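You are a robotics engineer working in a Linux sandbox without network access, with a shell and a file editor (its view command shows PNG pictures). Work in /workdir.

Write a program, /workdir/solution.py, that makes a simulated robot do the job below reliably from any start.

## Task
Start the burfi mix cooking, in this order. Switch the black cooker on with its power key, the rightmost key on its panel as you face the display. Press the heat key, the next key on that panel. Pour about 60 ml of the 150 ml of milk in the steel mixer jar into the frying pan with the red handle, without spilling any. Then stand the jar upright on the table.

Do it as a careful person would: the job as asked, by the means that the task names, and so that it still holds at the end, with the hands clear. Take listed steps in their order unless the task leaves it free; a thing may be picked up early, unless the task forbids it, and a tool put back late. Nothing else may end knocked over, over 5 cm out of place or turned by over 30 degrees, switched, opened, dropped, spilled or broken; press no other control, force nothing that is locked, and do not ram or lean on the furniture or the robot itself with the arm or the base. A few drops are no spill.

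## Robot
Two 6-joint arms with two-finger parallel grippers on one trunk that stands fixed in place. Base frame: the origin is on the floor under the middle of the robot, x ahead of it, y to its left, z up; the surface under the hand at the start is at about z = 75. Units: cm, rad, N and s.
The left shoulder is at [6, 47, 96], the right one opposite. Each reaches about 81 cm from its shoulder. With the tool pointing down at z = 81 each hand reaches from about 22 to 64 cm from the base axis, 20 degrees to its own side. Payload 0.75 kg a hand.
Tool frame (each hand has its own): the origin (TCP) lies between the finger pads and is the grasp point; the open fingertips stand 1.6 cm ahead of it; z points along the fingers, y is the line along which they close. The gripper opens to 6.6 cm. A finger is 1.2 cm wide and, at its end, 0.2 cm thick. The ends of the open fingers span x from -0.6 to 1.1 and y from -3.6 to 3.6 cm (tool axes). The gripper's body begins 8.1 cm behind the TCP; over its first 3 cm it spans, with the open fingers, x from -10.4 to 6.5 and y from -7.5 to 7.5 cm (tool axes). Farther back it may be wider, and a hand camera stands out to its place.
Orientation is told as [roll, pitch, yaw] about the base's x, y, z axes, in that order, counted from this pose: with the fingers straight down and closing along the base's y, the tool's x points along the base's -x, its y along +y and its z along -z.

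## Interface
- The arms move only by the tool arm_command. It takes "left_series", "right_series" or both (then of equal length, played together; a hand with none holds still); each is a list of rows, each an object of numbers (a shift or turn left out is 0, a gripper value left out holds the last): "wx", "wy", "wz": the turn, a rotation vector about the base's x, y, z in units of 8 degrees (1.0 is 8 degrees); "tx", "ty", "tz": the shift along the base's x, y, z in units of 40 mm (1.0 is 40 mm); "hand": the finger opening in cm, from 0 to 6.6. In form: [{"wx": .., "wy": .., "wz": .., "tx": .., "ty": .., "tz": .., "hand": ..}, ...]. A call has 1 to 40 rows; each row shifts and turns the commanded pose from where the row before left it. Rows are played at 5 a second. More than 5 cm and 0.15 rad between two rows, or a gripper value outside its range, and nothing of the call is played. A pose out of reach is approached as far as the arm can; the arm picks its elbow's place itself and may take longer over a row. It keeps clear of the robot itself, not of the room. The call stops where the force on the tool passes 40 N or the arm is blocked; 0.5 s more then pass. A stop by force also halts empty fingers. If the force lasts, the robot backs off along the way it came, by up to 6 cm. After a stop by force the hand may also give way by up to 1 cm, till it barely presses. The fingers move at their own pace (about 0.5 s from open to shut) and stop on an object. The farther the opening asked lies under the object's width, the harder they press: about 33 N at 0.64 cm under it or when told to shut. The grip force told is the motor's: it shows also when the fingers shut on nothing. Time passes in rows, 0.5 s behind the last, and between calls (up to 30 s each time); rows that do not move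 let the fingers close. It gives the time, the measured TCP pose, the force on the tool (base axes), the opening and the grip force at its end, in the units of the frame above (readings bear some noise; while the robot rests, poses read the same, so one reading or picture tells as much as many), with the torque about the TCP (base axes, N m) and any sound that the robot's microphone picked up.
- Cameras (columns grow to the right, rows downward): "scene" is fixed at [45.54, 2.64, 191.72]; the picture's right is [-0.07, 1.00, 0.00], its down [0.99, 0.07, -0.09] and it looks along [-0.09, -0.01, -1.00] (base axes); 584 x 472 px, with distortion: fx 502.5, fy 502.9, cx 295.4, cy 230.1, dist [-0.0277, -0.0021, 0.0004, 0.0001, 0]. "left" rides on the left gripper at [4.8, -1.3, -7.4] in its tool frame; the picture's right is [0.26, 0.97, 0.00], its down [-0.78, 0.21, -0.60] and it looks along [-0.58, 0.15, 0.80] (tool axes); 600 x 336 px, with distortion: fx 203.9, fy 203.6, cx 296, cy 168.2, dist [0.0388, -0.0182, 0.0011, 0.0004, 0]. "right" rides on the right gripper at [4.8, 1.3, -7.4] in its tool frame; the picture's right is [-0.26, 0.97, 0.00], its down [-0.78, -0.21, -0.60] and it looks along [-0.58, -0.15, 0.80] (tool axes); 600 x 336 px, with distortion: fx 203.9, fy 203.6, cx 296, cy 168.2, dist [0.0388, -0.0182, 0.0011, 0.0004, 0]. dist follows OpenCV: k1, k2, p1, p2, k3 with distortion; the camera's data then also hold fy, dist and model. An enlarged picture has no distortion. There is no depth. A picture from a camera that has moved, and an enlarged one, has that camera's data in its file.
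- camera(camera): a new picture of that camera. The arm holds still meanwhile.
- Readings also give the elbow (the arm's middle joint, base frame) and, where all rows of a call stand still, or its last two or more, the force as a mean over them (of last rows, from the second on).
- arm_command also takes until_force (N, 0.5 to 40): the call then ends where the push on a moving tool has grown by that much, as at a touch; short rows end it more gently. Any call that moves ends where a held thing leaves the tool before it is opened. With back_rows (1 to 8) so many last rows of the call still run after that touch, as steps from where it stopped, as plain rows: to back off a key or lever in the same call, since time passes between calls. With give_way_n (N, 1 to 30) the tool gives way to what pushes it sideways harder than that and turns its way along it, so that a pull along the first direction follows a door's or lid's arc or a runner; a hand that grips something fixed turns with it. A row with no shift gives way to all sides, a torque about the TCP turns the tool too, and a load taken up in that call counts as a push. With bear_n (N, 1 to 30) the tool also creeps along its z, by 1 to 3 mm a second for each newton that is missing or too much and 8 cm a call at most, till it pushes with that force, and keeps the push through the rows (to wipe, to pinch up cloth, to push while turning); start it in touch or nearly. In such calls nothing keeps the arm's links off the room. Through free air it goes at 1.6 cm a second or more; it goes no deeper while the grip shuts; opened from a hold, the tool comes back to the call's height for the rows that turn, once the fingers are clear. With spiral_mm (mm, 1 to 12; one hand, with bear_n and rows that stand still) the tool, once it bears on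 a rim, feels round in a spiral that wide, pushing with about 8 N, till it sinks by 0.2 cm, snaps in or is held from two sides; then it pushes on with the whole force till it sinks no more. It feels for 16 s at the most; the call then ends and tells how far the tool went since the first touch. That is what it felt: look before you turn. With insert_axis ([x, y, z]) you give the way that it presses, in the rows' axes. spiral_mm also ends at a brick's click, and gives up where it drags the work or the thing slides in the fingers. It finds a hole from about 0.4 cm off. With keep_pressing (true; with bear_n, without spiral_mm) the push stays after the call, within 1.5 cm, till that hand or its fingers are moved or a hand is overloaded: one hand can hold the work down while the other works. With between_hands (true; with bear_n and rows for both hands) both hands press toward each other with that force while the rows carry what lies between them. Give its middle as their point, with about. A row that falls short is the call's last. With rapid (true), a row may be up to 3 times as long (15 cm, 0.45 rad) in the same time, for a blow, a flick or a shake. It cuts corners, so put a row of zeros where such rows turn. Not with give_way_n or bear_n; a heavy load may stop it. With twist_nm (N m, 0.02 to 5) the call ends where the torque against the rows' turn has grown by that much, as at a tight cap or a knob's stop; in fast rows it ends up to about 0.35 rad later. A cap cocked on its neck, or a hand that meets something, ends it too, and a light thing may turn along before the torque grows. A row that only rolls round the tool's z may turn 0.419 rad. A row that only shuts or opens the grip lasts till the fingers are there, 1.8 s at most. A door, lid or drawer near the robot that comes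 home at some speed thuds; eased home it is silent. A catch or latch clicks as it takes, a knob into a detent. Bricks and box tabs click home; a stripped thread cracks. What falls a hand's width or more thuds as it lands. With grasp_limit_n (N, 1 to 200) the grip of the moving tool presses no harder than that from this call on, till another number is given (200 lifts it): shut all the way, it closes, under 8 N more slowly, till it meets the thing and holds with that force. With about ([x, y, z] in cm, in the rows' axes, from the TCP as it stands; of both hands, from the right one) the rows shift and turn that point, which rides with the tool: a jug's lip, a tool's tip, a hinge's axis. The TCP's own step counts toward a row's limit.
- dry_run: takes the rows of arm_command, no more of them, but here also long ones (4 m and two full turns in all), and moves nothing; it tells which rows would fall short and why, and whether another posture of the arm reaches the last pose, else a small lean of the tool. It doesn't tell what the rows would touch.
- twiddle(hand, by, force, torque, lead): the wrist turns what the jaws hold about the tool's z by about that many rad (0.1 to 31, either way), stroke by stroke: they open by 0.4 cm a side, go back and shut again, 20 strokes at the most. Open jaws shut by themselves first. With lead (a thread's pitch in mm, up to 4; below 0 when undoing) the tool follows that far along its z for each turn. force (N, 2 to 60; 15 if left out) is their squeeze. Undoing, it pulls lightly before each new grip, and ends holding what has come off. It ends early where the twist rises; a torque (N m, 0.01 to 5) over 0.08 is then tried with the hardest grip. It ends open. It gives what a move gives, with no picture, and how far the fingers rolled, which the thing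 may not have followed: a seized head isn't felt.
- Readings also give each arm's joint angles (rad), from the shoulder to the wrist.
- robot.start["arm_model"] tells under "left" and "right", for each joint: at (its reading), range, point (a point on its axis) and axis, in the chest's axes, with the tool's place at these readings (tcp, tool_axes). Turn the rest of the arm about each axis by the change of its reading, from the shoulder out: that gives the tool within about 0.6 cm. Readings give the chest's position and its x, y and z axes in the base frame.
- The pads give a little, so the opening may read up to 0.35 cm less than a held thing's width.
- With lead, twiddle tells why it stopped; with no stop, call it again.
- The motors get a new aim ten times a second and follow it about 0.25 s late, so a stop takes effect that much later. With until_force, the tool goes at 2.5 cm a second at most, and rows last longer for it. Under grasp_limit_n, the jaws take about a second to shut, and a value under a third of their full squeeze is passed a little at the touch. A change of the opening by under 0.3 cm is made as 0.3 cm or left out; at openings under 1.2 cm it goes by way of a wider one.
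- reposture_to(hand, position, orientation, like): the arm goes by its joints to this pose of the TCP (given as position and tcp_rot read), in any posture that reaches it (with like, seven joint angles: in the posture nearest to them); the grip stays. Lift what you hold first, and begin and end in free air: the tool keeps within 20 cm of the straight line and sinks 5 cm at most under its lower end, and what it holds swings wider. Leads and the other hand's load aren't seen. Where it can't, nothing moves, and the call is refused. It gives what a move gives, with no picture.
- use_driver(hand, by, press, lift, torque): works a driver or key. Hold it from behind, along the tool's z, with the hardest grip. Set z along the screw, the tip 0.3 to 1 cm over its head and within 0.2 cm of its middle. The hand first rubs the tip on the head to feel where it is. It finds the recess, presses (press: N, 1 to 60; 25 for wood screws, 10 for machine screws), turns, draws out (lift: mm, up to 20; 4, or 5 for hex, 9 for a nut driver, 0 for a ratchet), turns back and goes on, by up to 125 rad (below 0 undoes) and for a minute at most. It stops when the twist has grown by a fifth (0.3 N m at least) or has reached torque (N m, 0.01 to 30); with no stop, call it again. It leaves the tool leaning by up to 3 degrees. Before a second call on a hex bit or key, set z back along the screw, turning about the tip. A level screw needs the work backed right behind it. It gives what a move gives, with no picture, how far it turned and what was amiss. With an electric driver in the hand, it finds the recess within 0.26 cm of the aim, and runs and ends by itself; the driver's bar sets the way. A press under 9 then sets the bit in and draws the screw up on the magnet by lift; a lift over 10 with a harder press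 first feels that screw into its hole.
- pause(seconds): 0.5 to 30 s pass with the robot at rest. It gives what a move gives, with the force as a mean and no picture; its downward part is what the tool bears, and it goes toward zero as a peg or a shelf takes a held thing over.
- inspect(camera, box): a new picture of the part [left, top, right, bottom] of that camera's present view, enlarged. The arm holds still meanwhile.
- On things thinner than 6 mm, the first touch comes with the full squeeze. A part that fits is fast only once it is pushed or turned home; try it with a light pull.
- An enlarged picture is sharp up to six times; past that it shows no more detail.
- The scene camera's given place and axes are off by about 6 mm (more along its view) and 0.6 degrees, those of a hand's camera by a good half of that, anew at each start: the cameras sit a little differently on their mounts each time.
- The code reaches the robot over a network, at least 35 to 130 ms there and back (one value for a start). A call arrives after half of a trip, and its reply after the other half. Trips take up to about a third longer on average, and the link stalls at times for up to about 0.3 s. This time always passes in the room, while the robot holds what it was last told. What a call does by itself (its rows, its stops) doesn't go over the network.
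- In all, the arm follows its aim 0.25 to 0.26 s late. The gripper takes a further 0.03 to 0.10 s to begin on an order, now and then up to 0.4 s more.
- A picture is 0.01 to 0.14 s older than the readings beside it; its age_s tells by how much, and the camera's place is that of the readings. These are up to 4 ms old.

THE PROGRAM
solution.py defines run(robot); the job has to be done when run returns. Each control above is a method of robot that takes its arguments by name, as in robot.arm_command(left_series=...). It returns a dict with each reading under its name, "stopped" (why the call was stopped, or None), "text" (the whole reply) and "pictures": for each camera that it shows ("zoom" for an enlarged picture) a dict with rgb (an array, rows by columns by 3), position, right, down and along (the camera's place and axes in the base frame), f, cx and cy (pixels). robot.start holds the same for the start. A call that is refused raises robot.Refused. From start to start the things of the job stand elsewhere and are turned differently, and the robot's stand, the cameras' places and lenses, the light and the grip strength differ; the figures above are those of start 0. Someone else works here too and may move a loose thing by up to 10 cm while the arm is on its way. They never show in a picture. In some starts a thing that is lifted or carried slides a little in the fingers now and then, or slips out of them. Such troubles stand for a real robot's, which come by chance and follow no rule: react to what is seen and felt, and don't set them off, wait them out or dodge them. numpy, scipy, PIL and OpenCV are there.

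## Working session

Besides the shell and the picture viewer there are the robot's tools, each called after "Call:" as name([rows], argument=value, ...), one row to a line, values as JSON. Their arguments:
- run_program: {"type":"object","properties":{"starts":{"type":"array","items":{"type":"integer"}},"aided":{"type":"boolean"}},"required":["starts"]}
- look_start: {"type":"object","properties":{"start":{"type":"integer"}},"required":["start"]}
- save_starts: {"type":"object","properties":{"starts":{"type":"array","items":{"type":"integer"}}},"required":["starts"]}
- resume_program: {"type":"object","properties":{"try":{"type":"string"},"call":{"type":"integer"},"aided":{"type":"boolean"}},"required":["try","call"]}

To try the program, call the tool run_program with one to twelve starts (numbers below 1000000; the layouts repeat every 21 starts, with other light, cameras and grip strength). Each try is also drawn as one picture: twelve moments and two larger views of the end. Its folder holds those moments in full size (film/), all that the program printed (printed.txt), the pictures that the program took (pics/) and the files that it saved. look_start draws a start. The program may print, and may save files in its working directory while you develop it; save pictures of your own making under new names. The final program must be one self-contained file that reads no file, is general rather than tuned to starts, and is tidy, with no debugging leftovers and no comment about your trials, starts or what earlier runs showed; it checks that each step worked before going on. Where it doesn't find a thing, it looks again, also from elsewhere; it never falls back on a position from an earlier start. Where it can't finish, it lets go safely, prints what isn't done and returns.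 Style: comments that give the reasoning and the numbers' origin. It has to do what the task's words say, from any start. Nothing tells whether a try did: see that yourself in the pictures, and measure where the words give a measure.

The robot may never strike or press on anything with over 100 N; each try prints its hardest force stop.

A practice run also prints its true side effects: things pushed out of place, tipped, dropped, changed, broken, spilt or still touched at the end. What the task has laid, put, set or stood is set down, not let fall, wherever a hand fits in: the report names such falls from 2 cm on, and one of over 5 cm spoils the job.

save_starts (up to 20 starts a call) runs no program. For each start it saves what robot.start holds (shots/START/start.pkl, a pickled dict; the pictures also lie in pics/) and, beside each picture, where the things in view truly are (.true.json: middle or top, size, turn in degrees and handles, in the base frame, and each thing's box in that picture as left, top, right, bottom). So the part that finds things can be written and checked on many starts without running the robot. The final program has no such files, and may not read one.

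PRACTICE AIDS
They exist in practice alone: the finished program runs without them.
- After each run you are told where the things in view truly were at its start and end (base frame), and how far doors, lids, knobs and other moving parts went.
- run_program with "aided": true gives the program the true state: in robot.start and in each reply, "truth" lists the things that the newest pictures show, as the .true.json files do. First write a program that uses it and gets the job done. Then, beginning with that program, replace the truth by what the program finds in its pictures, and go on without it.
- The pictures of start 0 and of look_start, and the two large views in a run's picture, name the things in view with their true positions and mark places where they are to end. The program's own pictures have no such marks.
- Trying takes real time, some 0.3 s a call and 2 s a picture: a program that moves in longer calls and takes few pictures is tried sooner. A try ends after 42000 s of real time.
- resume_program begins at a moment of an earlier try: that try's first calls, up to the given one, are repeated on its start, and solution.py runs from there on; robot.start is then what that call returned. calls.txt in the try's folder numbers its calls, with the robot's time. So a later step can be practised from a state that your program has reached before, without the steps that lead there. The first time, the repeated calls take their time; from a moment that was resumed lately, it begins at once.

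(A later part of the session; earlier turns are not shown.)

Call:
run_program(starts=[0,3,9,17,19,8], aided=true)

```text
start 0: the program ran to its end; ended at 93 s after 70 calls; force stops 0; side effects: none; picture: runs/013_start0/film.png
truly, at the start (base frame, cm): power key middle [31.5, -17.5, 81.1], slid to -0.0 (shut 0.0, open 0.0); heat key middle [31.5, -15.2, 81.1], slid to -0.0 (shut 0.0, open 0.0); mixer jar middle [27.9, 24.8, 80.1], turned 78.0 degrees; frying pan middle [52.8, -3.2, 85.4], turned 41.0 degrees; plus key middle [31.5, 5.2, 81.1], slid to -0.0 (shut 0.0, open 0.0); minus key middle [31.5, 7.5, 81.1], slid to -0.0 (shut 0.0, open 0.0); ghee lump middle [46.2, -27.2, 76.3]; checked towel middle [30.5, -34.2, 75.4], its own corners [[36.2, -44.8, 75.1], [35.9, -22.4, 75.1], [24.0, -24.0, 76.3], [24.4, -45.9, 75.7]], 34% lying open; flowered plate middle [48.7, -29.1, 76.0], turned 90.0 degrees; polythene sheet middle [52.3, -26.7, 76.4], its own corners [[58.5, -30.9, 77.1], [51.3, -19.4, 77.6], [51.4, -20.7, 77.7], [56.8, -30.8, 79.7]], 44% lying open; induction cooker middle [48.2, -5.0, 78.1], turned 90.0 degrees; steel tumbler middle [30.5, -56.0, 80.0], turned 90.0 degrees; peanut bowl middle [49.0, -50.5, 77.1], turned 90.0 degrees
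truly, at the end (base frame, cm): power key middle [31.4, -17.5, 81.1], slid to -0.0 (shut 0.0, open 0.0); heat key middle [31.4, -15.2, 81.1], slid to -0.0 (shut 0.0, open 0.0); mixer jar middle [27.7, 24.4, 80.1], turned 72.0 degrees; frying pan middle [52.8, -3.2, 85.4], turned 41.0 degrees; minus key middle [31.5, 7.5, 81.1], slid to -0.0 (shut 0.0, open 0.0); plus key middle [31.5, 5.2, 81.1], slid to -0.0 (shut 0.0, open 0.0); mixer jar lid middle [27.8, 42.5, 76.9], turned 90.0 degrees; steel tumbler middle [30.5, -56.0, 80.0], turned 90.0 degrees; checked towel middle [30.5, -34.2, 75.4], its own corners [[36.2, -44.8, 75.1], [35.9, -22.4, 75.1], [24.0, -24.0, 76.3], [24.4, -45.9, 75.7]], 34% lying open; wooden paddle middle [38.2, 41.2, 75.5], turned 90.0 degrees; ghee jar lid middle [29.5, -66.5, 84.4], turned -110.0 degrees; speed knob middle [28.4, 52.7, 80.0], turned to 0.0 degrees (shut 0.0, open 120.0); ghee jar middle [29.5, -66.5, 79.9], turned -110.0 degrees; burfi portion middle [46.8, 44.9, 77.1]; ghee lump middle [46.2, -27.2, 76.3]; peanut bowl middle [49.0, -50.5, 77.1], turned 90.0 degrees
truly, parts that move: power key slides from 0 (shut) to 0 (open) mm: -0 at the start, -0 to -0 on the way, -0 at the end; heat key slides from 0 (shut) to 0 (open) mm: -0 at the start, -0 to -0 on the way, -0 at the end; plus key slides from 0 (shut) to 0 (open) mm: -0 at the start, -0 to -0 on the way, -0 at the end; minus key slides from 0 (shut) to 0 (open) mm: -0 at the start, -0 to -0 on the way, -0 at the end; speed knob turns from 0 (shut) to 120 (open) degrees: 0 at the start, 0 to 0 on the way, 0 at the end; grinding rotor turns from 0 (shut) to 360 (open) degrees: 0.2 at the start, 0.2 to 0.2 on the way, 0.2 at the end
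(0.5 3) ((10 [0.1 -0.2 0.8] True True 0.29 0.65) (10 [-0.0 0.2 0.9] True True 0.23 0.65))
(1.42 151.06 1.62) ([0.5 0.2 -0.1] 1.43)
lifted ([0.5 -4.7 -1.1] [-2.6 0.2 -0.1] 1.72)  true 6 lagz -0.62 w 0.41
8 ([0.5 -4.8 -1.1] [-2.7 0.2 -0.2] 1.64) (148.08 [1.6 -1.3 -0.0] 7.3 1.53) true 7 lagz -0.51 w 0.41
26 ([0.5 -4.8 -1.1] [-3.1 0.2 -0.2] 1.67) (149.02 [1.5 0.4 -0.1] 22.75 1.58) true 23 lagz -0.82 w 0.41
[0.9 0.6 0.0 0.9 0.3 1.2 2.8]
26b ([0.5 -4.8 -1.1] [-3.1 0.2 -0.2] 1.69) (147.57 [-0.3 0.0 0.0] 22.84 1.67) true 23 lagz -0.82 w 0.41
((0.34 0.04 2.1) (0.17 0.37 13.9))
ml 147.28

start 3: the program ran to its end; ended at 58 s after 50 calls; force stops 0; side effects: spilled 45 ml or g; spilled 45 ml, and the words allow no drop; something was spilt; picture: runs/013_start3/film.png
truly, at the start (base frame, cm): power key middle [31.5, -12.5, 81.1], slid to -0.0 (shut 0.0, open 0.0); heat key middle [31.5, -10.2, 81.1], slid to -0.0 (shut 0.0, open 0.0); mixer jar middle [33.3, 27.3, 80.1], turned 105.0 degrees; frying pan middle [52.8, 0.6, 85.4], turned 26.0 degrees; minus key middle [31.4, 12.5, 81.1], slid to -0.0 (shut 0.0, open 0.0); plus key middle [31.4, 10.2, 81.1], slid to -0.0 (shut 0.0, open 0.0); induction cooker middle [48.2, 0.0, 78.1], turned 90.0 degrees; checked towel middle [30.5, -29.2, 75.4], its own corners [[36.2, -39.8, 75.1], [36.0, -17.4, 75.1], [24.1, -19.0, 76.3], [24.4, -40.9, 75.7]], 34% lying open; ghee lump middle [46.2, -22.2, 76.3]; flowered plate middle [48.7, -24.1, 76.0], turned 90.0 degrees; polythene sheet middle [52.3, -21.7, 76.4], its own corners [[58.5, -25.9, 77.1], [51.3, -14.4, 77.6], [51.4, -15.7, 77.7], [56.8, -25.8, 79.7]], 44% lying open; white plate middle [54.9, 30.5, 76.0], turned 90.0 degrees; wooden paddle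 middle [38.2, 46.3, 75.5], turned 90.0 degrees; mixer jar lid middle [27.8, 47.5, 76.9], turned 90.0 degrees
truly, at the end (base frame, cm): power key middle [31.5, -12.5, 81.1], slid to -0.0 (shut 0.0, open 0.0); heat key middle [31.5, -10.2, 81.1], slid to -0.0 (shut 0.0, open 0.0); mixer jar middle [33.8, 31.2, 80.1], turned 88.0 degrees; frying pan middle [52.8, 0.6, 85.4], turned 26.0 degrees; wooden paddle middle [38.2, 46.3, 75.5], turned 90.0 degrees; minus key middle [31.4, 12.5, 81.1], slid to -0.0 (shut 0.0, open 0.0); mixer jar lid middle [27.8, 47.5, 76.9], turned 90.0 degrees; plus key middle [31.4, 10.2, 81.1], slid to -0.0 (shut 0.0, open 0.0); steel tumbler middle [30.5, -51.0, 80.0], turned 90.0 degrees; ghee jar lid middle [29.5, -61.5, 84.4], turned -110.0 degrees; white plate middle [54.9, 30.5, 76.0], turned 90.0 degrees; speed knob middle [28.4, 57.7, 80.0], turned to 0.0 degrees (shut 0.0, open 120.0); checked towel middle [30.5, -29.2, 75.4], its own corners [[36.2, -39.8, 75.1], [36.0, -17.4, 75.1], [24.1, -19.0, 76.3], [24.4, -40.9, 75.7]], 34% lying open; ghee jar middle [29.5, -61.5, 79.9], turned -110.0 degrees; wooden board middle [52.5, 52.5, 75.6], turned 93.0 degrees; burfi portion middle [57.8, 50.9, 77.1]
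truly, parts that move: power key slides from 0 (shut) to 0 (open) mm: -0 at the start, -0 to -0 on the way, -0 at the end; heat key slides from 0 (shut) to 0 (open) mm: -0 at the start, -0 to -0 on the way, -0 at the end; minus key slides from 0 (shut) to 0 (open) mm: -0 at the start, -0 to -0 on the way, -0 at the end; plus key slides from 0 (shut) to 0 (open) mm: -0 at the start, -0 to -0 on the way, -0 at the end; speed knob turns from 0 (shut) to 120 (open) degrees: 0 at the start, 0 to 0 on the way, 0 at the end
(0.5 3) ((10 [-0.2 0.1 1.0] True True 0.3 0.64) (10 [-0.1 0.2 1.1] True True 0.24 0.67))
!! 50 jar ['stopped in row 13 (left hand): the held thing left the tool; the commanded pose is now the measured one']
TROUBLE jar Slipped()

start 9: the program ran to its end; ended at 92 s after 71 calls; force stops 0; side effects: none; picture: runs/013_start9/film.png
truly, at the start (base frame, cm): power key middle [31.4, -7.5, 81.1], slid to -0.0 (shut 0.0, open 0.0); heat key middle [31.4, -5.2, 81.1], slid to -0.0 (shut 0.0, open 0.0); mixer jar middle [26.5, 38.1, 80.1], turned -37.0 degrees; frying pan middle [41.1, 7.3, 85.4], turned -105.0 degrees; minus key middle [31.4, 17.5, 81.1], slid to -0.0 (shut 0.0, open 0.0); induction cooker middle [48.2, 5.0, 78.1], turned 90.0 degrees; ghee lump middle [46.2, -17.2, 76.3]; checked towel middle [30.5, -24.2, 75.4], its own corners [[36.2, -34.8, 75.1], [35.9, -12.4, 75.1], [24.0, -14.0, 76.3], [24.4, -35.9, 75.7]], 34% lying open; flowered plate middle [48.7, -19.1, 76.0], turned 90.0 degrees; polythene sheet middle [52.3, -16.7, 76.4], its own corners [[58.5, -20.9, 77.1], [51.3, -9.4, 77.6], [51.4, -10.7, 77.7], [56.8, -20.8, 79.7]], 44% lying open; wooden paddle middle [38.2, 51.2, 75.5], turned 90.0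 degrees; mixer jar lid middle [27.8, 52.5, 76.9], turned 90.0 degrees; white plate middle [54.9, 35.5, 76.0], turned 90.0 degrees
truly, at the end (base frame, cm): power key middle [31.5, -7.5, 81.1], slid to -0.0 (shut 0.0, open 0.0); heat key middle [31.5, -5.2, 81.1], slid to -0.0 (shut 0.0, open 0.0); mixer jar middle [26.8, 38.0, 80.1], turned -43.0 degrees; frying pan middle [41.1, 7.3, 85.4], turned -105.0 degrees; ghee jar lid middle [29.5, -56.5, 84.4], turned -110.0 degrees; steel tumbler middle [30.5, -46.0, 80.0], turned 90.0 degrees; mixer jar lid middle [27.8, 52.5, 76.9], turned 90.0 degrees; minus key middle [31.5, 17.5, 81.1], slid to -0.0 (shut 0.0, open 0.0); ghee jar middle [29.5, -56.5, 79.9], turned -110.0 degrees; plus key middle [31.5, 15.2, 81.1], slid to -0.0 (shut 0.0, open 0.0); wooden paddle middle [38.2, 51.2, 75.5], turned 90.0 degrees; speed knob middle [28.4, 62.7, 80.0], turned to 0.0 degrees (shut 0.0, open 120.0); cardamom jar lid middle [31.0, -66.5, 83.2], turned -120.0 degrees; checked towel middle [30.5, -24.2, 75.4], its own corners [[36.2, -34.8, 75.1], [35.9, -12.4, 75.1], [24.0, -14.0, 76.3], [24.4, -35.9, 75.7]], 34% lying open; cardamom jar middle [31.0, -66.5, 79.3], turned -120.0 degrees; burfi portion middle [46.8, 54.9, 77.1]
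truly, parts that move: power key slides from 0 (shut) to 0 (open) mm: -0 at the start, -0 to -0 on the way, -0 at the end; heat key slides from 0 (shut) to 0 (open) mm: -0 at the start, -0 to -0 on the way, -0 at the end; minus key slides from 0 (shut) to 0 (open) mm: -0 at the start, -0 to -0 on the way, -0 at the end; speed knob turns from 0 (shut) to 120 (open) degrees: 0 at the start, 0 to 0 on the way, 0 at the end; plus key slides from 0 (shut) to 0 (open) mm: -0 at the start, -0 to -0 on the way, -0 at the end; grinding rotor turns from 0 (shut) to 360 (open) degrees: -0 at the start, -0 to -0 on the way, -0 at the end
(0.5 3) ((10 [0.1 -0.1 0.9] True False 0.3 0.55) (10 [0.0 0.2 1.0] True True 0.22 0.55))
(1.45 148.15 1.81) ([0.0 0.1 -0.1] 1.42)
lifted ([0.5 -4.9 -1.0] [-2.6 0.4 0.0] 1.76)  true 3 lagz -0.07 w 0.39
8 ([0.6 -4.7 -0.9] [-1.2 0.4 0.2] 1.63) (149.53 [0.2 -1.2 -0.0] 7.01 1.64) true 7 lagz -0.31 w 0.39
26 ([0.8 -4.6 -1.0] [-1.2 -0.6 0.3] 1.51) (145.83 [0.1 -2.3 -0.0] 24.33 1.44) true 24 lagz -1.77 w 0.39
[0.8 0.2 0.0 1.6 0.4 1.0 2.7]
26b ([0.8 -4.6 -1.0] [-1.2 -0.6 0.3] 1.5) (145.56 [0.1 -0.1 -0.0] 24.43 1.44) true 24 lagz -1.77 w 0.39
((0 0.04 3.2) (-0.12 0.42 21.3))
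ml 151.14

start 17: the program ran to its end; ended at 92 s after 71 calls; force stops 0; side effects: none; picture: runs/013_start17/film.png
truly, at the start (base frame, cm): power key middle [31.5, -17.5, 81.1], slid to -0.0 (shut 0.0, open 0.0); heat key middle [31.5, -15.2, 81.1], slid to -0.0 (shut 0.0, open 0.0); mixer jar middle [33.7, 18.6, 80.1], turned -28.0 degrees; frying pan middle [42.2, -5.4, 85.4], turned -68.0 degrees; induction cooker middle [48.2, -5.0, 78.1], turned 90.0 degrees; checked towel middle [30.5, -34.2, 75.4], its own corners [[36.2, -44.8, 75.1], [36.0, -22.4, 75.1], [24.1, -24.0, 76.3], [24.4, -45.9, 75.7]], 34% lying open; ghee lump middle [46.2, -27.2, 76.3]; flowered plate middle [48.7, -29.1, 76.0], turned 90.0 degrees; polythene sheet middle [52.3, -26.7, 76.4], its own corners [[58.5, -30.9, 77.1], [51.3, -19.4, 77.6], [51.4, -20.7, 77.7], [56.8, -30.8, 79.7]], 44% lying open
truly, at the end (base frame, cm): power key middle [31.5, -17.5, 81.1], slid to -0.0 (shut 0.0, open 0.0); heat key middle [31.5, -15.2, 81.1], slid to -0.0 (shut 0.0, open 0.0); mixer jar middle [33.6, 18.8, 80.1], turned -39.0 degrees; frying pan middle [42.2, -5.4, 85.4], turned -68.0 degrees; minus key middle [31.4, 7.5, 81.1], slid to -0.0 (shut 0.0, open 0.0); plus key middle [31.4, 5.2, 81.1], slid to -0.0 (shut 0.0, open 0.0); steel tumbler middle [30.5, -56.0, 80.0], turned 90.0 degrees; checked towel middle [30.5, -34.2, 75.4], its own corners [[36.2, -44.8, 75.1], [36.0, -22.4, 75.1], [24.1, -24.0, 76.3], [24.4, -45.9, 75.7]], 34% lying open; mixer jar lid middle [27.8, 42.5, 76.9], turned 90.0 degrees; wooden paddle middle [38.2, 41.3, 75.5], turned 90.0 degrees; ghee jar lid middle [29.5, -66.5, 84.4], turned -110.0 degrees; ghee jar middle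 [29.5, -66.5, 79.9], turned -110.0 degrees; white plate middle [54.9, 25.5, 76.0], turned 90.0 degrees; induction cooker middle [48.2, -5.0, 78.1], turned 90.0 degrees; speed knob middle [28.4, 52.7, 80.0], turned to 0.0 degrees (shut 0.0, open 120.0); peanut bowl middle [49.0, -50.5, 77.1], turned 90.0 degrees
truly, parts that move: power key slides from 0 (shut) to 0 (open) mm: -0 at the start, -0 to -0 on the way, -0 at the end; heat key slides from 0 (shut) to 0 (open) mm: -0 at the start, -0 to -0 on the way, -0 at the end; speed knob turns from 0 (shut) to 120 (open) degrees: 0 at the start, 0 to 0 on the way, 0 at the end; minus key slides from 0 (shut) to 0 (open) mm: -0 at the start, -0 to -0 on the way, -0 at the end; plus key slides from 0 (shut) to 0 (open) mm: -0 at the start, -0 to -0 on the way, -0 at the end; grinding rotor turns from 0 (shut) to 360 (open) degrees: -0.3 at the start, -0.4 to -0.3 on the way, -0.4 at the end
(1 2.4) ((10 [-0.1 -0.0 0.9] True False 0 0) (10 [-0.0 0.1 1.0] True False 0 0))
(1.43 146.84 1.78) ([-1.0 -0.7 -0.0] 1.53)
lifted ([0.6 -4.7 -1.4] [-1.0 1.9 -0.3] 1.58)  true 3 lagz -1.28 w 0.38
8 ([0.6 -4.7 -1.1] [-0.9 3.0 -0.4] 1.72) (146.66 [-3.9 1.1 -0.4] 9.01 1.39) true 8 lagz -0.56 w 0.38
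26 ([0.6 -4.7 -1.0] [-0.7 2.9 -0.4] 1.57) (143.88 [-5.0 1.8 -0.5] 24.7 1.45) true 24 lagz -0.07 w 0.38
[1.0 0.6 0.0 0.9 0.2 1.2 2.8]
26b ([0.6 -4.7 -1.0] [-0.6 2.9 -0.4] 1.58) (141.41 [-0.3 -0.1 -0.1] 24.95 1.47) true 24 lagz -0.07 w 0.38
((0.13 0.21 2) (-0.02 0.56 10.1))
ml 147.28

start 19: the program ran to its end; ended at 89 s after 70 calls; force stops 0; side effects: none; picture: runs/013_start19/film.png
truly, at the start (base frame, cm): power key middle [31.5, -12.5, 81.1], slid to -0.0 (shut 0.0, open 0.0); heat key middle [31.5, -10.2, 81.1], slid to -0.0 (shut 0.0, open 0.0); mixer jar middle [24.4, 34.9, 80.1], turned -95.0 degrees; frying pan middle [45.9, -2.5, 85.4], turned -152.0 degrees; minus key middle [31.5, 12.5, 81.1], slid to -0.0 (shut 0.0, open 0.0); plus key middle [31.5, 10.2, 81.1], slid to -0.0 (shut 0.0, open 0.0); induction cooker middle [48.2, 0.0, 78.1], turned 90.0 degrees; checked towel middle [30.5, -29.2, 75.4], its own corners [[36.2, -39.8, 75.1], [35.9, -17.4, 75.1], [24.0, -19.0, 76.3], [24.4, -40.9, 75.7]], 34% lying open; ghee lump middle [46.2, -22.2, 76.3]; flowered plate middle [48.7, -24.1, 76.0], turned 90.0 degrees; polythene sheet middle [52.3, -21.7, 76.4], its own corners [[58.5, -25.9, 77.1], [51.3, -14.4, 77.6], [51.4, -15.7, 77.7], [56.8, -25.8, 79.7]], 44% lying open
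truly, at the end (base frame, cm): power key middle [31.5, -12.5, 81.1], slid to -0.0 (shut 0.0, open 0.0); heat key middle [31.5, -10.2, 81.1], slid to -0.0 (shut 0.0, open 0.0); mixer jar middle [24.6, 34.9, 80.1], turned -99.0 degrees; frying pan middle [45.9, -2.5, 85.4], turned -152.0 degrees; mixer jar lid middle [27.8, 47.5, 76.9], turned 90.0 degrees; steel tumbler middle [30.5, -51.0, 80.0], turned 90.0 degrees; ghee jar lid middle [29.5, -61.5, 84.4], turned -110.0 degrees; speed knob middle [28.4, 57.7, 80.0], turned to 0.0 degrees (shut 0.0, open 120.0); wooden paddle middle [38.2, 46.2, 75.5], turned 90.0 degrees; minus key middle [31.5, 12.5, 81.1], slid to -0.0 (shut 0.0, open 0.0); checked towel middle [30.5, -29.2, 75.4], its own corners [[36.2, -39.8, 75.1], [35.9, -17.4, 75.1], [24.0, -19.0, 76.3], [24.4, -40.9, 75.7]], 34% lying open; ghee jar middle [29.5, -61.5, 79.9], turned -110.0 degrees; plus key middle [31.5, 10.2, 81.1], slid to -0.0 (shut 0.0, open 0.0); cardamom jar lid middle [31.0, -71.5, 83.2], turned -120.0 degrees; peanut bowl middle [49.0, -45.5, 77.1], turned 90.0 degrees; mixer grinder middle [33.4, 66.3, 81.6], turned -30.0 degrees
truly, parts that move: power key slides from 0 (shut) to 0 (open) mm: -0 at the start, -0 to -0 on the way, -0 at the end; heat key slides from 0 (shut) to 0 (open) mm: -0 at the start, -0 to -0 on the way, -0 at the end; minus key slides from 0 (shut) to 0 (open) mm: -0 at the start, -0 to -0 on the way, -0 at the end; plus key slides from 0 (shut) to 0 (open) mm: -0 at the start, -0 to -0 on the way, -0 at the end; speed knob turns from 0 (shut) to 120 (open) degrees: 0 at the start, 0 to 0 on the way, 0 at the end; grinding rotor turns from 0 (shut) to 360 (open) degrees: 0 at the start, 0 to 0 on the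 way, 0 at the end
(0.5 3) ((10 [-0.0 0.1 1.0] True True 0.29 0.63) (10 [-0.0 0.1 1.0] True True 0.24 0.63))
(1.48 147.02 1.98) ([-0.6 0.1 -0.0] 1.47)
lifted ([0.4 -4.8 -1.2] [-1.4 0.2 -0.1] 1.93)  true 3 lagz -0.36 w 0.28
8 ([0.6 -4.7 -1.2] [-0.6 -0.1 0.0] 1.87) (150.53 [1.2 3.1 0.1] 2.73 1.76) true 2 lagz -0.92 w 0.28
26 ([0.5 -4.6 -1.2] [-0.3 0.1 0.0] 1.78) (142.07 [-0.7 2.7 -0.1] 21.27 1.8) true 20 lagz -1.01 w 0.28
[0.9 0.6 0.0 0.9 0.2 1.1 2.8]
26b ([0.6 -4.6 -1.2] [-0.4 0.0 0.0] 1.76) (146.73 [1.2 0.3 0.1] 20.63 1.72) true 20 lagz -1.01 w 0.28
((0.55 0.05 4.3) (0.3 0.3 18.2))
ml 150.82

start 8: the program ran to its end; ended at 112 s after 82 calls; force stops 0; side effects: none; picture: runs/013_start8/film.png
truly, at the start (base frame, cm): power key middle [36.5, -12.5, 81.1], slid to -0.0 (shut 0.0, open 0.0); heat key middle [36.5, -10.2, 81.1], slid to -0.0 (shut 0.0, open 0.0); mixer jar middle [41.1, 26.2, 80.1], turned 35.0 degrees; frying pan middle [54.6, -1.9, 85.4], turned -111.0 degrees; minus key middle [36.4, 12.5, 81.1], slid to -0.0 (shut 0.0, open 0.0); plus key middle [36.4, 10.2, 81.1], slid to -0.0 (shut 0.0, open 0.0); checked towel middle [35.5, -29.2, 75.4], its own corners [[41.2, -39.8, 75.1], [41.0, -17.4, 75.1], [29.1, -19.0, 76.3], [29.4, -40.9, 75.7]], 34% lying open; induction cooker middle [53.2, 0.0, 78.1], turned 90.0 degrees; ghee lump middle [51.2, -22.2, 76.3]; flowered plate middle [53.7, -24.1, 76.0], turned 90.0 degrees; polythene sheet middle [57.3, -21.7, 76.4], its own corners [[63.5, -25.9, 77.1], [56.3, -14.4, 77.6], [56.4, -15.7, 77.7], [61.8, -25.8, 79.7]], 44% lying open
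truly, at the end (base frame, cm): power key middle [36.5, -12.5, 81.1], slid to -0.0 (shut 0.0, open 0.0); heat key middle [36.5, -10.2, 81.1], slid to -0.0 (shut 0.0, open 0.0); mixer jar middle [41.0, 25.9, 80.1], turned 29.0 degrees; frying pan middle [54.6, -1.9, 85.4], turned -111.0 degrees; minus key middle [36.4, 12.5, 81.1], slid to -0.0 (shut 0.0, open 0.0); plus key middle [36.4, 10.2, 81.1], slid to -0.0 (shut 0.0, open 0.0); steel tumbler middle [35.5, -51.0, 80.0], turned 90.0 degrees; wooden paddle middle [43.2, 46.3, 75.5], turned 90.0 degrees; ghee jar lid middle [34.5, -61.5, 84.4], turned -110.0 degrees; mixer jar lid middle [32.8, 47.5, 76.9], turned 90.0 degrees; white plate middle [59.9, 30.5, 76.0], turned 90.0 degrees; checked towel middle [35.5, -29.2, 75.4], its own corners [[41.2, -39.8, 75.1], [41.0, -17.4, 75.1], [29.1, -19.0, 76.3], [29.4, -40.9, 75.7]], 34% lying open; ghee jar middle [34.5, -61.5, 79.9], turned -110.0 degrees; speed knob middle [33.4, 57.7, 80.0], turned to 0.0 degrees (shut 0.0, open 120.0); induction cooker middle [53.2, 0.0, 78.1], turned 90.0 degrees; cardamom jar lid middle [36.0, -71.5, 83.2], turned -120.0 degrees
truly, parts that move: power key slides from 0 (shut) to 0 (open) mm: -0 at the start, -0 to -0 on the way, -0 at the end; heat key slides from 0 (shut) to 0 (open) mm: -0 at the start, -0 to -0 on the way, -0 at the end; minus key slides from 0 (shut) to 0 (open) mm: -0 at the start, -0 to -0 on the way, -0 at the end; plus key slides from 0 (shut) to 0 (open) mm: -0 at the start, -0 to -0 on the way, -0 at the end; speed knob turns from 0 (shut) to 120 (open) degrees: 0 at the start, 0 to 0 on the way, 0 at the end; grinding rotor turns from 0 (shut) to 360 (open) degrees: -0 at the start, -0 to -0 on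 the way, 0 at the end
(0.5 3) ((10 [-0.2 -0.2 0.9] True True 0.31 0.6) (10 [0.1 0.1 0.9] True True 0.23 0.62))
(1.47 152.14 2.08) ([-0.0 0.2 -0.1] 1.34)
lifted ([0.3 -4.8 -1.1] [-3.8 -1.2 -0.3] 1.74)  true 4 lagz -1.68 w 0.38
8 ([0.4 -4.7 -1.0] [-3.9 -1.2 -0.4] 1.73) (149.98 [2.6 1.5 0.0] 5.14 1.57) true 5 lagz -0.74 w 0.38
26 ([0.3 -4.7 -1.0] [-3.8 -0.9 -0.4] 1.76) (144.22 [1.6 1.2 0.0] 23.13 1.54) true 22 lagz -0.49 w 0.38
[0.8 0.6 0.0 0.9 0.3 1.1 2.8]
26b ([0.4 -4.7 -0.9] [-3.6 -1.3 -0.3] 1.74) (140.84 [-0.3 -0.5 0.0] 23.18 1.69) true 22 lagz -0.49 w 0.38
((-0.05 0.06 2) (-0.14 0.47 8.2))
ml 150.6
```

```bash
cd /workdir/dev; cat mk.sh; wc -l p/*.py; cat p/a_head.py p/b_pictures.py
```

```text
#!/bin/sh
cd /workdir/dev; cat p/*.py "$@" > ../solution.py; python -m py_compile ../solution.py && echo built
   79 p/a_head.py
  147 p/b_pictures.py
  109 p/c_things.py
   63 p/d_jar.py
  116 p/e_arm.py
  131 p/f_keys.py
  198 p/g_pour.py
  843 total
"""Switch the cooker on, press its heat key, pour 60 ml of milk into the pan, stand the jar up.

The right hand presses the keys with its shut fingertips. The left hand pinches the jar by its
wall, since the jar is wider than the gripper opens. The joints' readings are off by up to a
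centimetre and some degrees, so the overhead camera only says roughly where things are: every
fine move is measured in the hand's own camera, and the milk is gauged there from its shoreline.

Units: cm, rad, N, ml. Lengths of things were measured in camera pictures.
"""
import cv2
import numpy as np
from scipy.spatial.transform import Rotation

UP = np.array([0.0, 0.0, 1.0])
TOOL_DOWN = np.diag([-1.0, 1.0, -1.0])      # the tool's axes at roll = pitch = yaw = 0
FINGERTIP = np.array([0.92, 0.0, 1.5])      # tool axes: the fingers' corner on the camera's side
# Points on one finger (y from its inner face); it widens from the tip toward the gripper's body.
FINGER = np.array([FINGERTIP + corner for s in range(8) for corner in (
    (0.15 * s, 0, -s), (0.15 * s, 0.68 * s, -s), (-0.93 - 0.49 * s, 0.17 * s, -s), (-0.93 - 0.49 * s, 0.68 * s, -s))])
TABLE_Z = 75.0

# The cooker, in its own axes: x away from whoever faces the display, y to their left.
COOKER_HALF = np.array([18.8, 15.0])
GLASS_Z = TABLE_Z + 6.2
KEY_PAIR = np.array([-16.7, -11.35, 0.0])   # midway between the power key and the heat key
POWER, HEAT = -1.15, 1.15                   # their places along y from there
KEY_RING = 0.61                             # radius of the white ring printed on a key
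DISPLAY = np.array([0.4, 11.35, 0.0])       # from KEY_PAIR

# The pan as it stands on the cooker.
PAN_R, PAN_Z = 12.75, GLASS_Z + 5.5         # rim
MIX_R, MIX_Z = 9.5, GLASS_Z + 1.5           # what lies in it
HANDLE_END, HANDLE_Z = 24.0, GLASS_Z + 8.3

# The jar. Its own axes start in the middle of its mouth, z up.
RIM_R, BEAD = 4.935, 0.115                  # the rolled rim: middle line and half thickness
JAR_H, FOOT_R = 10.1, 4.4
WALL_R, TAPER, DEPTH = 4.93, 0.103, 7.11    # the inside: radius at the mouth, loss per cm, depth

POUR_ML = 60.0
PARK_Z = TABLE_Z + 29


class Trouble(Exception):
    """A step can't be finished."""


class Slipped(Exception):
    """The jar has left the fingers."""


def turn(vector):
    return Rotation.from_rotvec(vector).as_matrix()


def turn_of(matrix):
    return Rotation.from_matrix(matrix).as_rotvec()


def length(vector):
    return np.linalg.norm(vector, axis=-1)


def unit(vector):
    return vector / length(vector)[..., None]


def level(angle):
    """The level unit vector(s) of that bearing."""
    return np.stack([np.cos(angle), np.sin(angle), np.zeros_like(angle)], -1)


def bearing(vector):
    return np.arctan2(vector[1], vector[0])


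RING = level(np.linspace(0, 2 * np.pi, 160, endpoint=False))


# ---------------------------------------------------------------------------------- pictures

class View:
    """A picture with its camera. shift corrects the camera's given place."""

    def __init__(self, picture, shift=0.0):
        self.rgb = picture["rgb"].astype(np.float32)
        self.size = np.array(self.rgb.shape[1::-1])
        self.place = np.array(picture["position"], float) + shift
        self.axes = np.array([picture["right"], picture["down"], picture["along"]], float)
        self.f = np.array([picture["f"], picture.get("fy", picture["f"])])
        self.middle = np.array([picture["cx"], picture["cy"]])
        self.dist = picture.get("dist", [0.0] * 5)
        self.clear = np.pad(np.ones(self.size[::-1] - 4, np.float32), 2)

    def pixel(self, points):
        c = (np.asarray(points, float) - self.place) @ self.axes.T
        z = np.maximum(c[..., 2], 1e-3)
        x, y = np.clip(c[..., 0] / z, -2, 2), np.clip(c[..., 1] / z, -2, 2)
        k1, k2, p1, p2, k3 = self.dist
        r = x * x + y * y
        q = np.minimum(r, 3)                # the lens polynomial only holds within the picture
        g = 1 + k1 * q + k2 * q ** 2 + k3 * q ** 3
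        return self.middle + self.f * np.stack([x * g + 2 * p1 * x * y + p2 * (r + 2 * x * x),
                                                y * g + p1 * (r + 2 * y * y) + 2 * p2 * x * y], -1)

    def cover(self, points):
        """Leave out what lies behind the hull of these points."""
        cv2.fillConvexPoly(self.clear, cv2.convexHull(self.pixel(points).astype(np.int32)), 0)

    def holds(self, pixels):
        return sample(self.clear, pixels) > 0.99

    def colours(self, points):
        return sample(self.rgb, self.pixel(points))


def sample(image, pixels):
    pixels = pixels.astype(np.float32)
    return cv2.remap(image, pixels[..., 0], pixels[..., 1], cv2.INTER_LINEAR,
                     borderMode=cv2.BORDER_REPLICATE)


def grid(middle, half, scale):
    """The points of a level square around middle, scale to the cm: rows along y, columns along x."""
    steps = np.arange(-round(half * scale), round(half * scale) + 1) / scale
    x, y = np.meshgrid(steps, steps)
    return middle + np.dstack([x, y, np.zeros_like(x)])


def tones(rgb):
    """Brightness and two colour differences. The root makes the grain alike in light and dark."""
    r, g, b = np.moveaxis(np.sqrt(rgb + 10), -1, 0)
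    return np.dstack([(r + g + b) / 3, 2.1 * (r - g), 1.25 * (r + g - 2 * b)])


def disc_mean(image, inner, outer):
    """The mean over the ring between two radii (pixels) around each pixel."""
    r = length(grid(np.zeros(3), outer, 1))
    kernel = ((r >= inner) & (r <= outer)).astype(np.float32)
    return cv2.filter2D(image.astype(np.float32), -1, kernel / kernel.sum())


def roundness(rgb, radius, width):
    """For each pixel, how far the edges at that radius run around it: 1 for a whole circle."""
    image = cv2.GaussianBlur(tones(rgb), (0, 0), 0.8)
    gy, gx = np.gradient(image, axis=(0, 1))
    strength = (gx * gx + gy * gy).sum(-1) + 0.02       # the floor keeps grain from counting
    x, y, _ = np.moveaxis(grid(np.zeros(3), radius + 2 * width, 1), -1, 0)
    weight = np.exp(-0.5 * ((np.hypot(x, y) - radius) / width) ** 2)
    twice = 2 * np.arctan2(y, x)
    return sum(cv2.filter2D(edge.sum(-1) / strength, -1, weight * wave / weight.sum())
               for edge, wave in ((gx * gx - gy * gy, np.cos(twice)), (2 * gx * gy, np.sin(twice))))


def peaks(score, count):
    """Indices of the highest local maxima, best first."""
    score = score.astype(np.float32)
    rows, cols = np.nonzero(score == cv2.dilate(score, np.ones((9, 9))))
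    return [(rows[i], cols[i]) for i in np.argsort(-score[rows, cols])[:count]]


def fit_outline(view, outline, guess, spread, blurs):
    """The parameters that lay a model's outline on the picture's edges, and how well it lies.

    outline(x) gives pixels (curve, point, 2) and which of them can be seen; spread is the doubt
    in guess. Steel mirrors false edges, so several candidates are followed from coarse to fine.
    The score is the edge strength under the outline over that beside it.
    """
    rng = np.random.default_rng(0)
    guess, spread = np.array(guess, float), np.array(spread, float)
    dims = len(guess)

    def improve(x, image, blur, wide):
        pixels, seen = outline(x)
        seen = seen & view.holds(pixels)
        if seen.sum() < 20:
            return [(0.0, x)]
        across = unit(np.gradient(pixels, axis=-2) + 1e-9)[..., ::-1] * [1, -1]
        # How far each parameter moves each point across the outline.
        slopes = np.stack([((outline(x + d)[0] - pixels) * across).sum(-1) / d.sum()
                           for d in np.diag(spread / 100)], -1)
        slopes = slopes[seen]
        firmness = slopes.T @ slopes / len(slopes) + np.diag((blur / spread) ** 2)
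        one_pixel = np.linalg.cholesky(np.linalg.inv(firmness) / dims).T
        # The edge strength is tabled once across every point; candidates then only look it up.
        step = blur / 2
        reach = 9 * blur + wide * 2.5 * np.percentile(length(slopes * spread), 90)
        offsets = np.arange(-int(reach / step), int(reach / step) + 1) * step
        table = []
        for curve, normal in zip(pixels, across):
            at = curve[:, None] + normal[:, None] * offsets[:, None]
            edge = 2 * np.gradient(sample(image, at), axis=1)
            edge = length(cv2.GaussianBlur(edge, (1, 7), 0, sigmaY=1.2))
            edge /= cv2.GaussianBlur(edge, (25, 1), 5) + 0.06
            table.append(np.where(view.holds(at), edge, 0.6))
        table, slopes = np.array(table, np.float32)[seen], slopes / step
        rows = np.arange(len(slopes), dtype=np.float32)

        def score(changes):
            cols = (changes @ slopes.T + len(offsets) // 2).astype(np.float32)
            edge = cv2.remap(table, cols, np.broadcast_to(rows, cols.shape), cv2.INTER_LINEAR)
            return edge.mean(1) - 0.004 * (((x + changes - guess) / spread) ** 2).sum(1)

        best = (rng.normal(size=(3000, dims)) * spread if wide
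                else rng.normal(size=(500, dims)) @ one_pixel * 2.5 * blur)
        best[0] = 0
        best = best[np.argsort(-score(best))[:40 if wide else 8]]
        for size in blur * np.geomspace(1.5, 0.12, 10):
            tries = best[:, None] + size * rng.normal(size=(len(best), 16, dims)) @ one_pixel
            tries[:, 0] = best
            scores = score(tries.reshape(-1, dims)).reshape(len(best), -1)
            best = tries[np.arange(len(best)), scores.argmax(1)]
        distinct = []
        for i in np.argsort(-scores.max(1)):
            if all(np.mean((slopes @ (x + best[i] - y)) ** 2) > 4 for _, y in distinct):
                distinct.append((scores[i].max(), x + best[i]))
        return distinct[:5 if wide else 1]

    found = [(0.0, guess)]
    for stage, blur in enumerate(blurs):
        image = cv2.GaussianBlur(tones(view.rgb), (0, 0), 0.7 * blur)
        found = [f for _, x in found for f in improve(x, image, blur, stage == 0)]
        found = sorted(found, key=lambda f: -f[0])[:max(1, 2 * (len(blurs) - stage) - 3)]
    return found[0][1], float(found[0][0])
```

```bash
cd /workdir/dev; cat p/c_things.py p/d_jar.py
```

```text
# ------------------------------------------------------------------------------------ things

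WORKTOP = np.array([45.0, 0.0, 0.0]), 62.0      # middle and half side of what the arms reach


def find_pan(view):
    """The middle of the pan's rim and the bearing of its handle, or None.

    It is the large circle with a yellow mix in it and a red bar standing off it.
    """
    points = grid(WORKTOP[0] + PAN_Z * UP, WORKTOP[1], 3)
    rgb = view.colours(points)
    yellow = (rgb[..., 1] - rgb[..., 2]) / (rgb[..., 1] + 20)
    score = roundness(rgb, 3 * PAN_R, 1.2) + disc_mean(yellow, 0, 3 * (MIX_R - 2))
    for index in peaks(score, 3):
        middle = points[index]
        rays = RING[:, None] * np.linspace(PAN_R + 2, HANDLE_END - 3, 12)[:, None]
        r, g, b = np.moveaxis(view.colours(middle + (HANDLE_Z - 1 - PAN_Z) * UP + rays), -1, 0)
        # The handle's image in the glass is red too, but dark.
        red = (np.maximum(r - 1.7 * np.maximum(g, b), 0) / np.median(rgb[..., 0])).mean(1)
        if score[index] > 0.6 and red.max() > 0.1:
            return middle, bearing(np.maximum(red - red.max() / 2, 0) @ RING)
    return None


def find_cooker(view, pan):
    """The middle of the cooker's glass and its yaw, or None: the dark oblong under the pan.

    The yaw is that of the end nearer to the robot, where a cooker has its panel.
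    """
    points = grid(np.r_[pan[:2], GLASS_Z], 48, 2)
    red = cv2.GaussianBlur(np.log(view.colours(points)[..., 0] + 10), (0, 0), 0.7)
    rise = np.dstack(np.gradient(red)[::-1])
    rise /= length(rise)[..., None] + 0.05
    rise[length(points - pan) < PAN_R + 3.5] = 0
    best = 0.25, None                       # a quarter of the outline at least must show
    for yaw in np.radians(np.arange(-90, 90, 2)):
        beyond = (abs(grid(np.zeros(3), 26, 2) @ turn(yaw * UP))[..., :2] - COOKER_HALF).max(-1)
        outward = np.dstack(np.gradient(np.tanh(beyond / 0.4))[::-1])
        score = sum(cv2.filter2D(rise[..., i], -1, outward[..., i]) for i in (0, 1))
        score = np.where(length(points - pan) < 24, score / length(outward).sum(), 0)
        if score.max() > best[0]:
            best = score.max(), (points[peaks(score, 1)[0]], yaw)
    DBG['cook']=best[0]
    return best[1]

DBG={}
def find_keys(view, guess, yaw, doubt):
    """The point midway between the power and heat keys and the cooker's yaw, or None.

    The two white rings are sought on the glass within doubt of guess. Their spacing gives the
    range, which the readings get wrong by a centimetre.
    """
    scale = 24
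    points = grid(guess, doubt + 2.5, scale)
    rings = roundness(view.colours(points), scale * KEY_RING, 2.5)
    rings = cv2.dilate(rings, np.ones((5, 5)))          # leeway for the range and the yaw
    side = np.round(level(yaw + np.pi / 2)[[1, 0]] * HEAT * scale).astype(int)
    pair = np.minimum(np.roll(rings, side, (0, 1)), np.roll(rings, -side, (0, 1)))
    pair = np.where(length(points - guess) < doubt, cv2.GaussianBlur(pair, (0, 0), 2), 0)
    DBG['keys']=pair.max()
    if pair.max() < 0.5:                    # keys give 0.75 and more, lettering 0.25
        return None
    middle = points[peaks(pair, 1)[0]]
    for _ in range(3):
        keys = []
        for key in (POWER, HEAT):
            points = grid(middle + key * level(yaw + np.pi / 2), 1.3, 50)
            light = tones(view.colours(points))[..., 0]
            inner, outer = 50 * KEY_RING - 3.5, 50 * KEY_RING + 3.5
            ridge = disc_mean(light, inner, outer) - disc_mean(light, outer, outer + 6) / 2 \
                - disc_mean(light, inner - 6, inner) / 2
            weight = np.maximum(ridge - 0.8 * ridge[45:-45, 45:-45].max(), 0)[45:-45, 45:-45]
            keys.append(np.tensordot(weight, points[45:-45, 45:-45], 2) / weight.sum())
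        span = keys[1] - keys[0]
        middle = view.place + (np.mean(keys, 0) - view.place) * (HEAT - POWER) / length(span)
        yaw = bearing(span) - np.pi / 2
    return middle, yaw


def find_jars(view, middle, half):
    """Where the jar's mouth may be, likeliest first: circles of its size with white in them."""
    points = grid(np.r_[middle[:2], TABLE_Z + JAR_H], half + RIM_R, 4)
    rgb = view.colours(points)
    darkest = cv2.GaussianBlur(rgb.min(-1), (0, 0), 1) + 10
    # Milk is an even light patch, 3 cm wide at least, somewhere in the circle; a glass lid isn't.
    milk = cv2.dilate(cv2.erode(darkest, np.ones((11, 11))), np.ones((13, 13)))
    around = disc_mean(darkest, 4 * (RIM_R + 1), 4 * (RIM_R + 2.5))
    score = roundness(rgb, 4 * RIM_R, 1.0) + 0.5 * np.log(np.minimum(milk / around, 2))
    return [(points[index], score[index]) for index in peaks(score, 3)]


def fit_fingers(view, place, axes, width):
    """How far the open fingers are seen from where the readings put them, in tool axes."""
    edges = []
    for side in (-1, 1):
        # A finger's end and the two edges that run back from it, as they stand against the table.
        near = FINGERTIP + [0, side * width / 2, 0]
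        far = near - [0.93, 0, 0]
        edges += [np.linspace(near, far, 16), np.linspace(far, far + [-1.0, side * 0.34, -2], 16),
                  np.linspace(near, near + [0.3, side * 1.36, -2], 16)]

    def outline(x):
        pixels = view.pixel(place + (np.array(edges) + x) @ axes.T)
        return pixels, np.ones(pixels.shape[:2], bool)

    return fit_outline(view, outline, np.zeros(3), [0.25] * 3, (4, 2.5, 1.5, 1))


def fit_rim(view, mouth, axes, doubt, lean, hinge=None):
    """The jar's mouth and axes, refined from its rolled rim, and the fit's score.

    It may be off by doubt (cm) and lean (rad), the latter about hinge.
    """
    hinge = mouth if hinge is None else hinge

    def pose(x):
        swing = turn(axes[:, :2] @ x[3:])
        return hinge + x[:3] + swing @ (mouth - hinge), swing @ axes

    def outline(x):
        middle, frame = pose(x)
        spokes = RING @ frame.T
        rim = middle + RIM_R * spokes
        aside = BEAD * unit(np.cross(np.cross(frame[:, 2], spokes), rim - view.place))
        return view.pixel([rim + aside, rim - aside]), np.ones((2, len(rim)), bool)

    blurs = (10, 5, 2.5, 1.4, 1) if doubt > 0.5 else (6, 3, 1.6, 1)
    x, score = fit_outline(view, outline, np.zeros(5), [doubt] * 3 + [lean] * 2, blurs)
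    DBG['rim'] = outline(x)[0]
    return (*pose(x), score)


def volume(height, slope):
    """The milk under the plane z = height + slope . (x, y), in the jar's axes."""
    z = (np.arange(100) + 0.5) * -DEPTH / 100
    r = WALL_R + TAPER * z
    chord = np.clip((z - height) / (r * (length(slope) + 1e-3)), -1, 1)
    return float((r * r * (np.arccos(chord) - chord * np.sqrt(1 - chord ** 2))).mean() * DEPTH)


def height_of(ml, slope):
    heights = np.linspace(-14, 0, 141)
    return float(np.interp(ml, [volume(h, slope) for h in heights], heights))


def shoreline(ml, slope):
    """Where that much milk meets the jar's wall and floor."""
    height = height_of(ml, slope)
    rise = RING[:, :2] @ slope
    z = np.maximum((height + WALL_R * rise) / (1 - TAPER * rise), -DEPTH)
    xy = RING[:, :2] * (WALL_R + TAPER * z)[:, None]
    dry = z - height - xy @ slope
    return np.c_[xy + np.outer(dry, slope / (slope @ slope + 1e-6)), z]


def fit_milk(view, mouth, axes, ml, up, doubt_ml, doubt_slope):
    """How much milk the jar holds, which way is up by its surface, and the fit's score."""
    eye = (view.place - mouth) @ axes
    up = up @ axes

    def outline(x):
        shore = shoreline(x[0], x[1:])
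        through_mouth = shore - (eye - shore) * shore[:, 2:] / (eye[2] - shore[:, 2:])
        return view.pixel(mouth + shore @ axes.T)[None], length(through_mouth)[None] < WALL_R - 0.35

    x, score = fit_outline(view, outline, np.r_[ml, -up[:2] / up[2]],
                           [doubt_ml, doubt_slope, doubt_slope], (4, 2, 1.2, 1))
    DBG['milk'] = outline(x)
    return x[0], axes @ unit(np.r_[-x[1:], 1]), score
```

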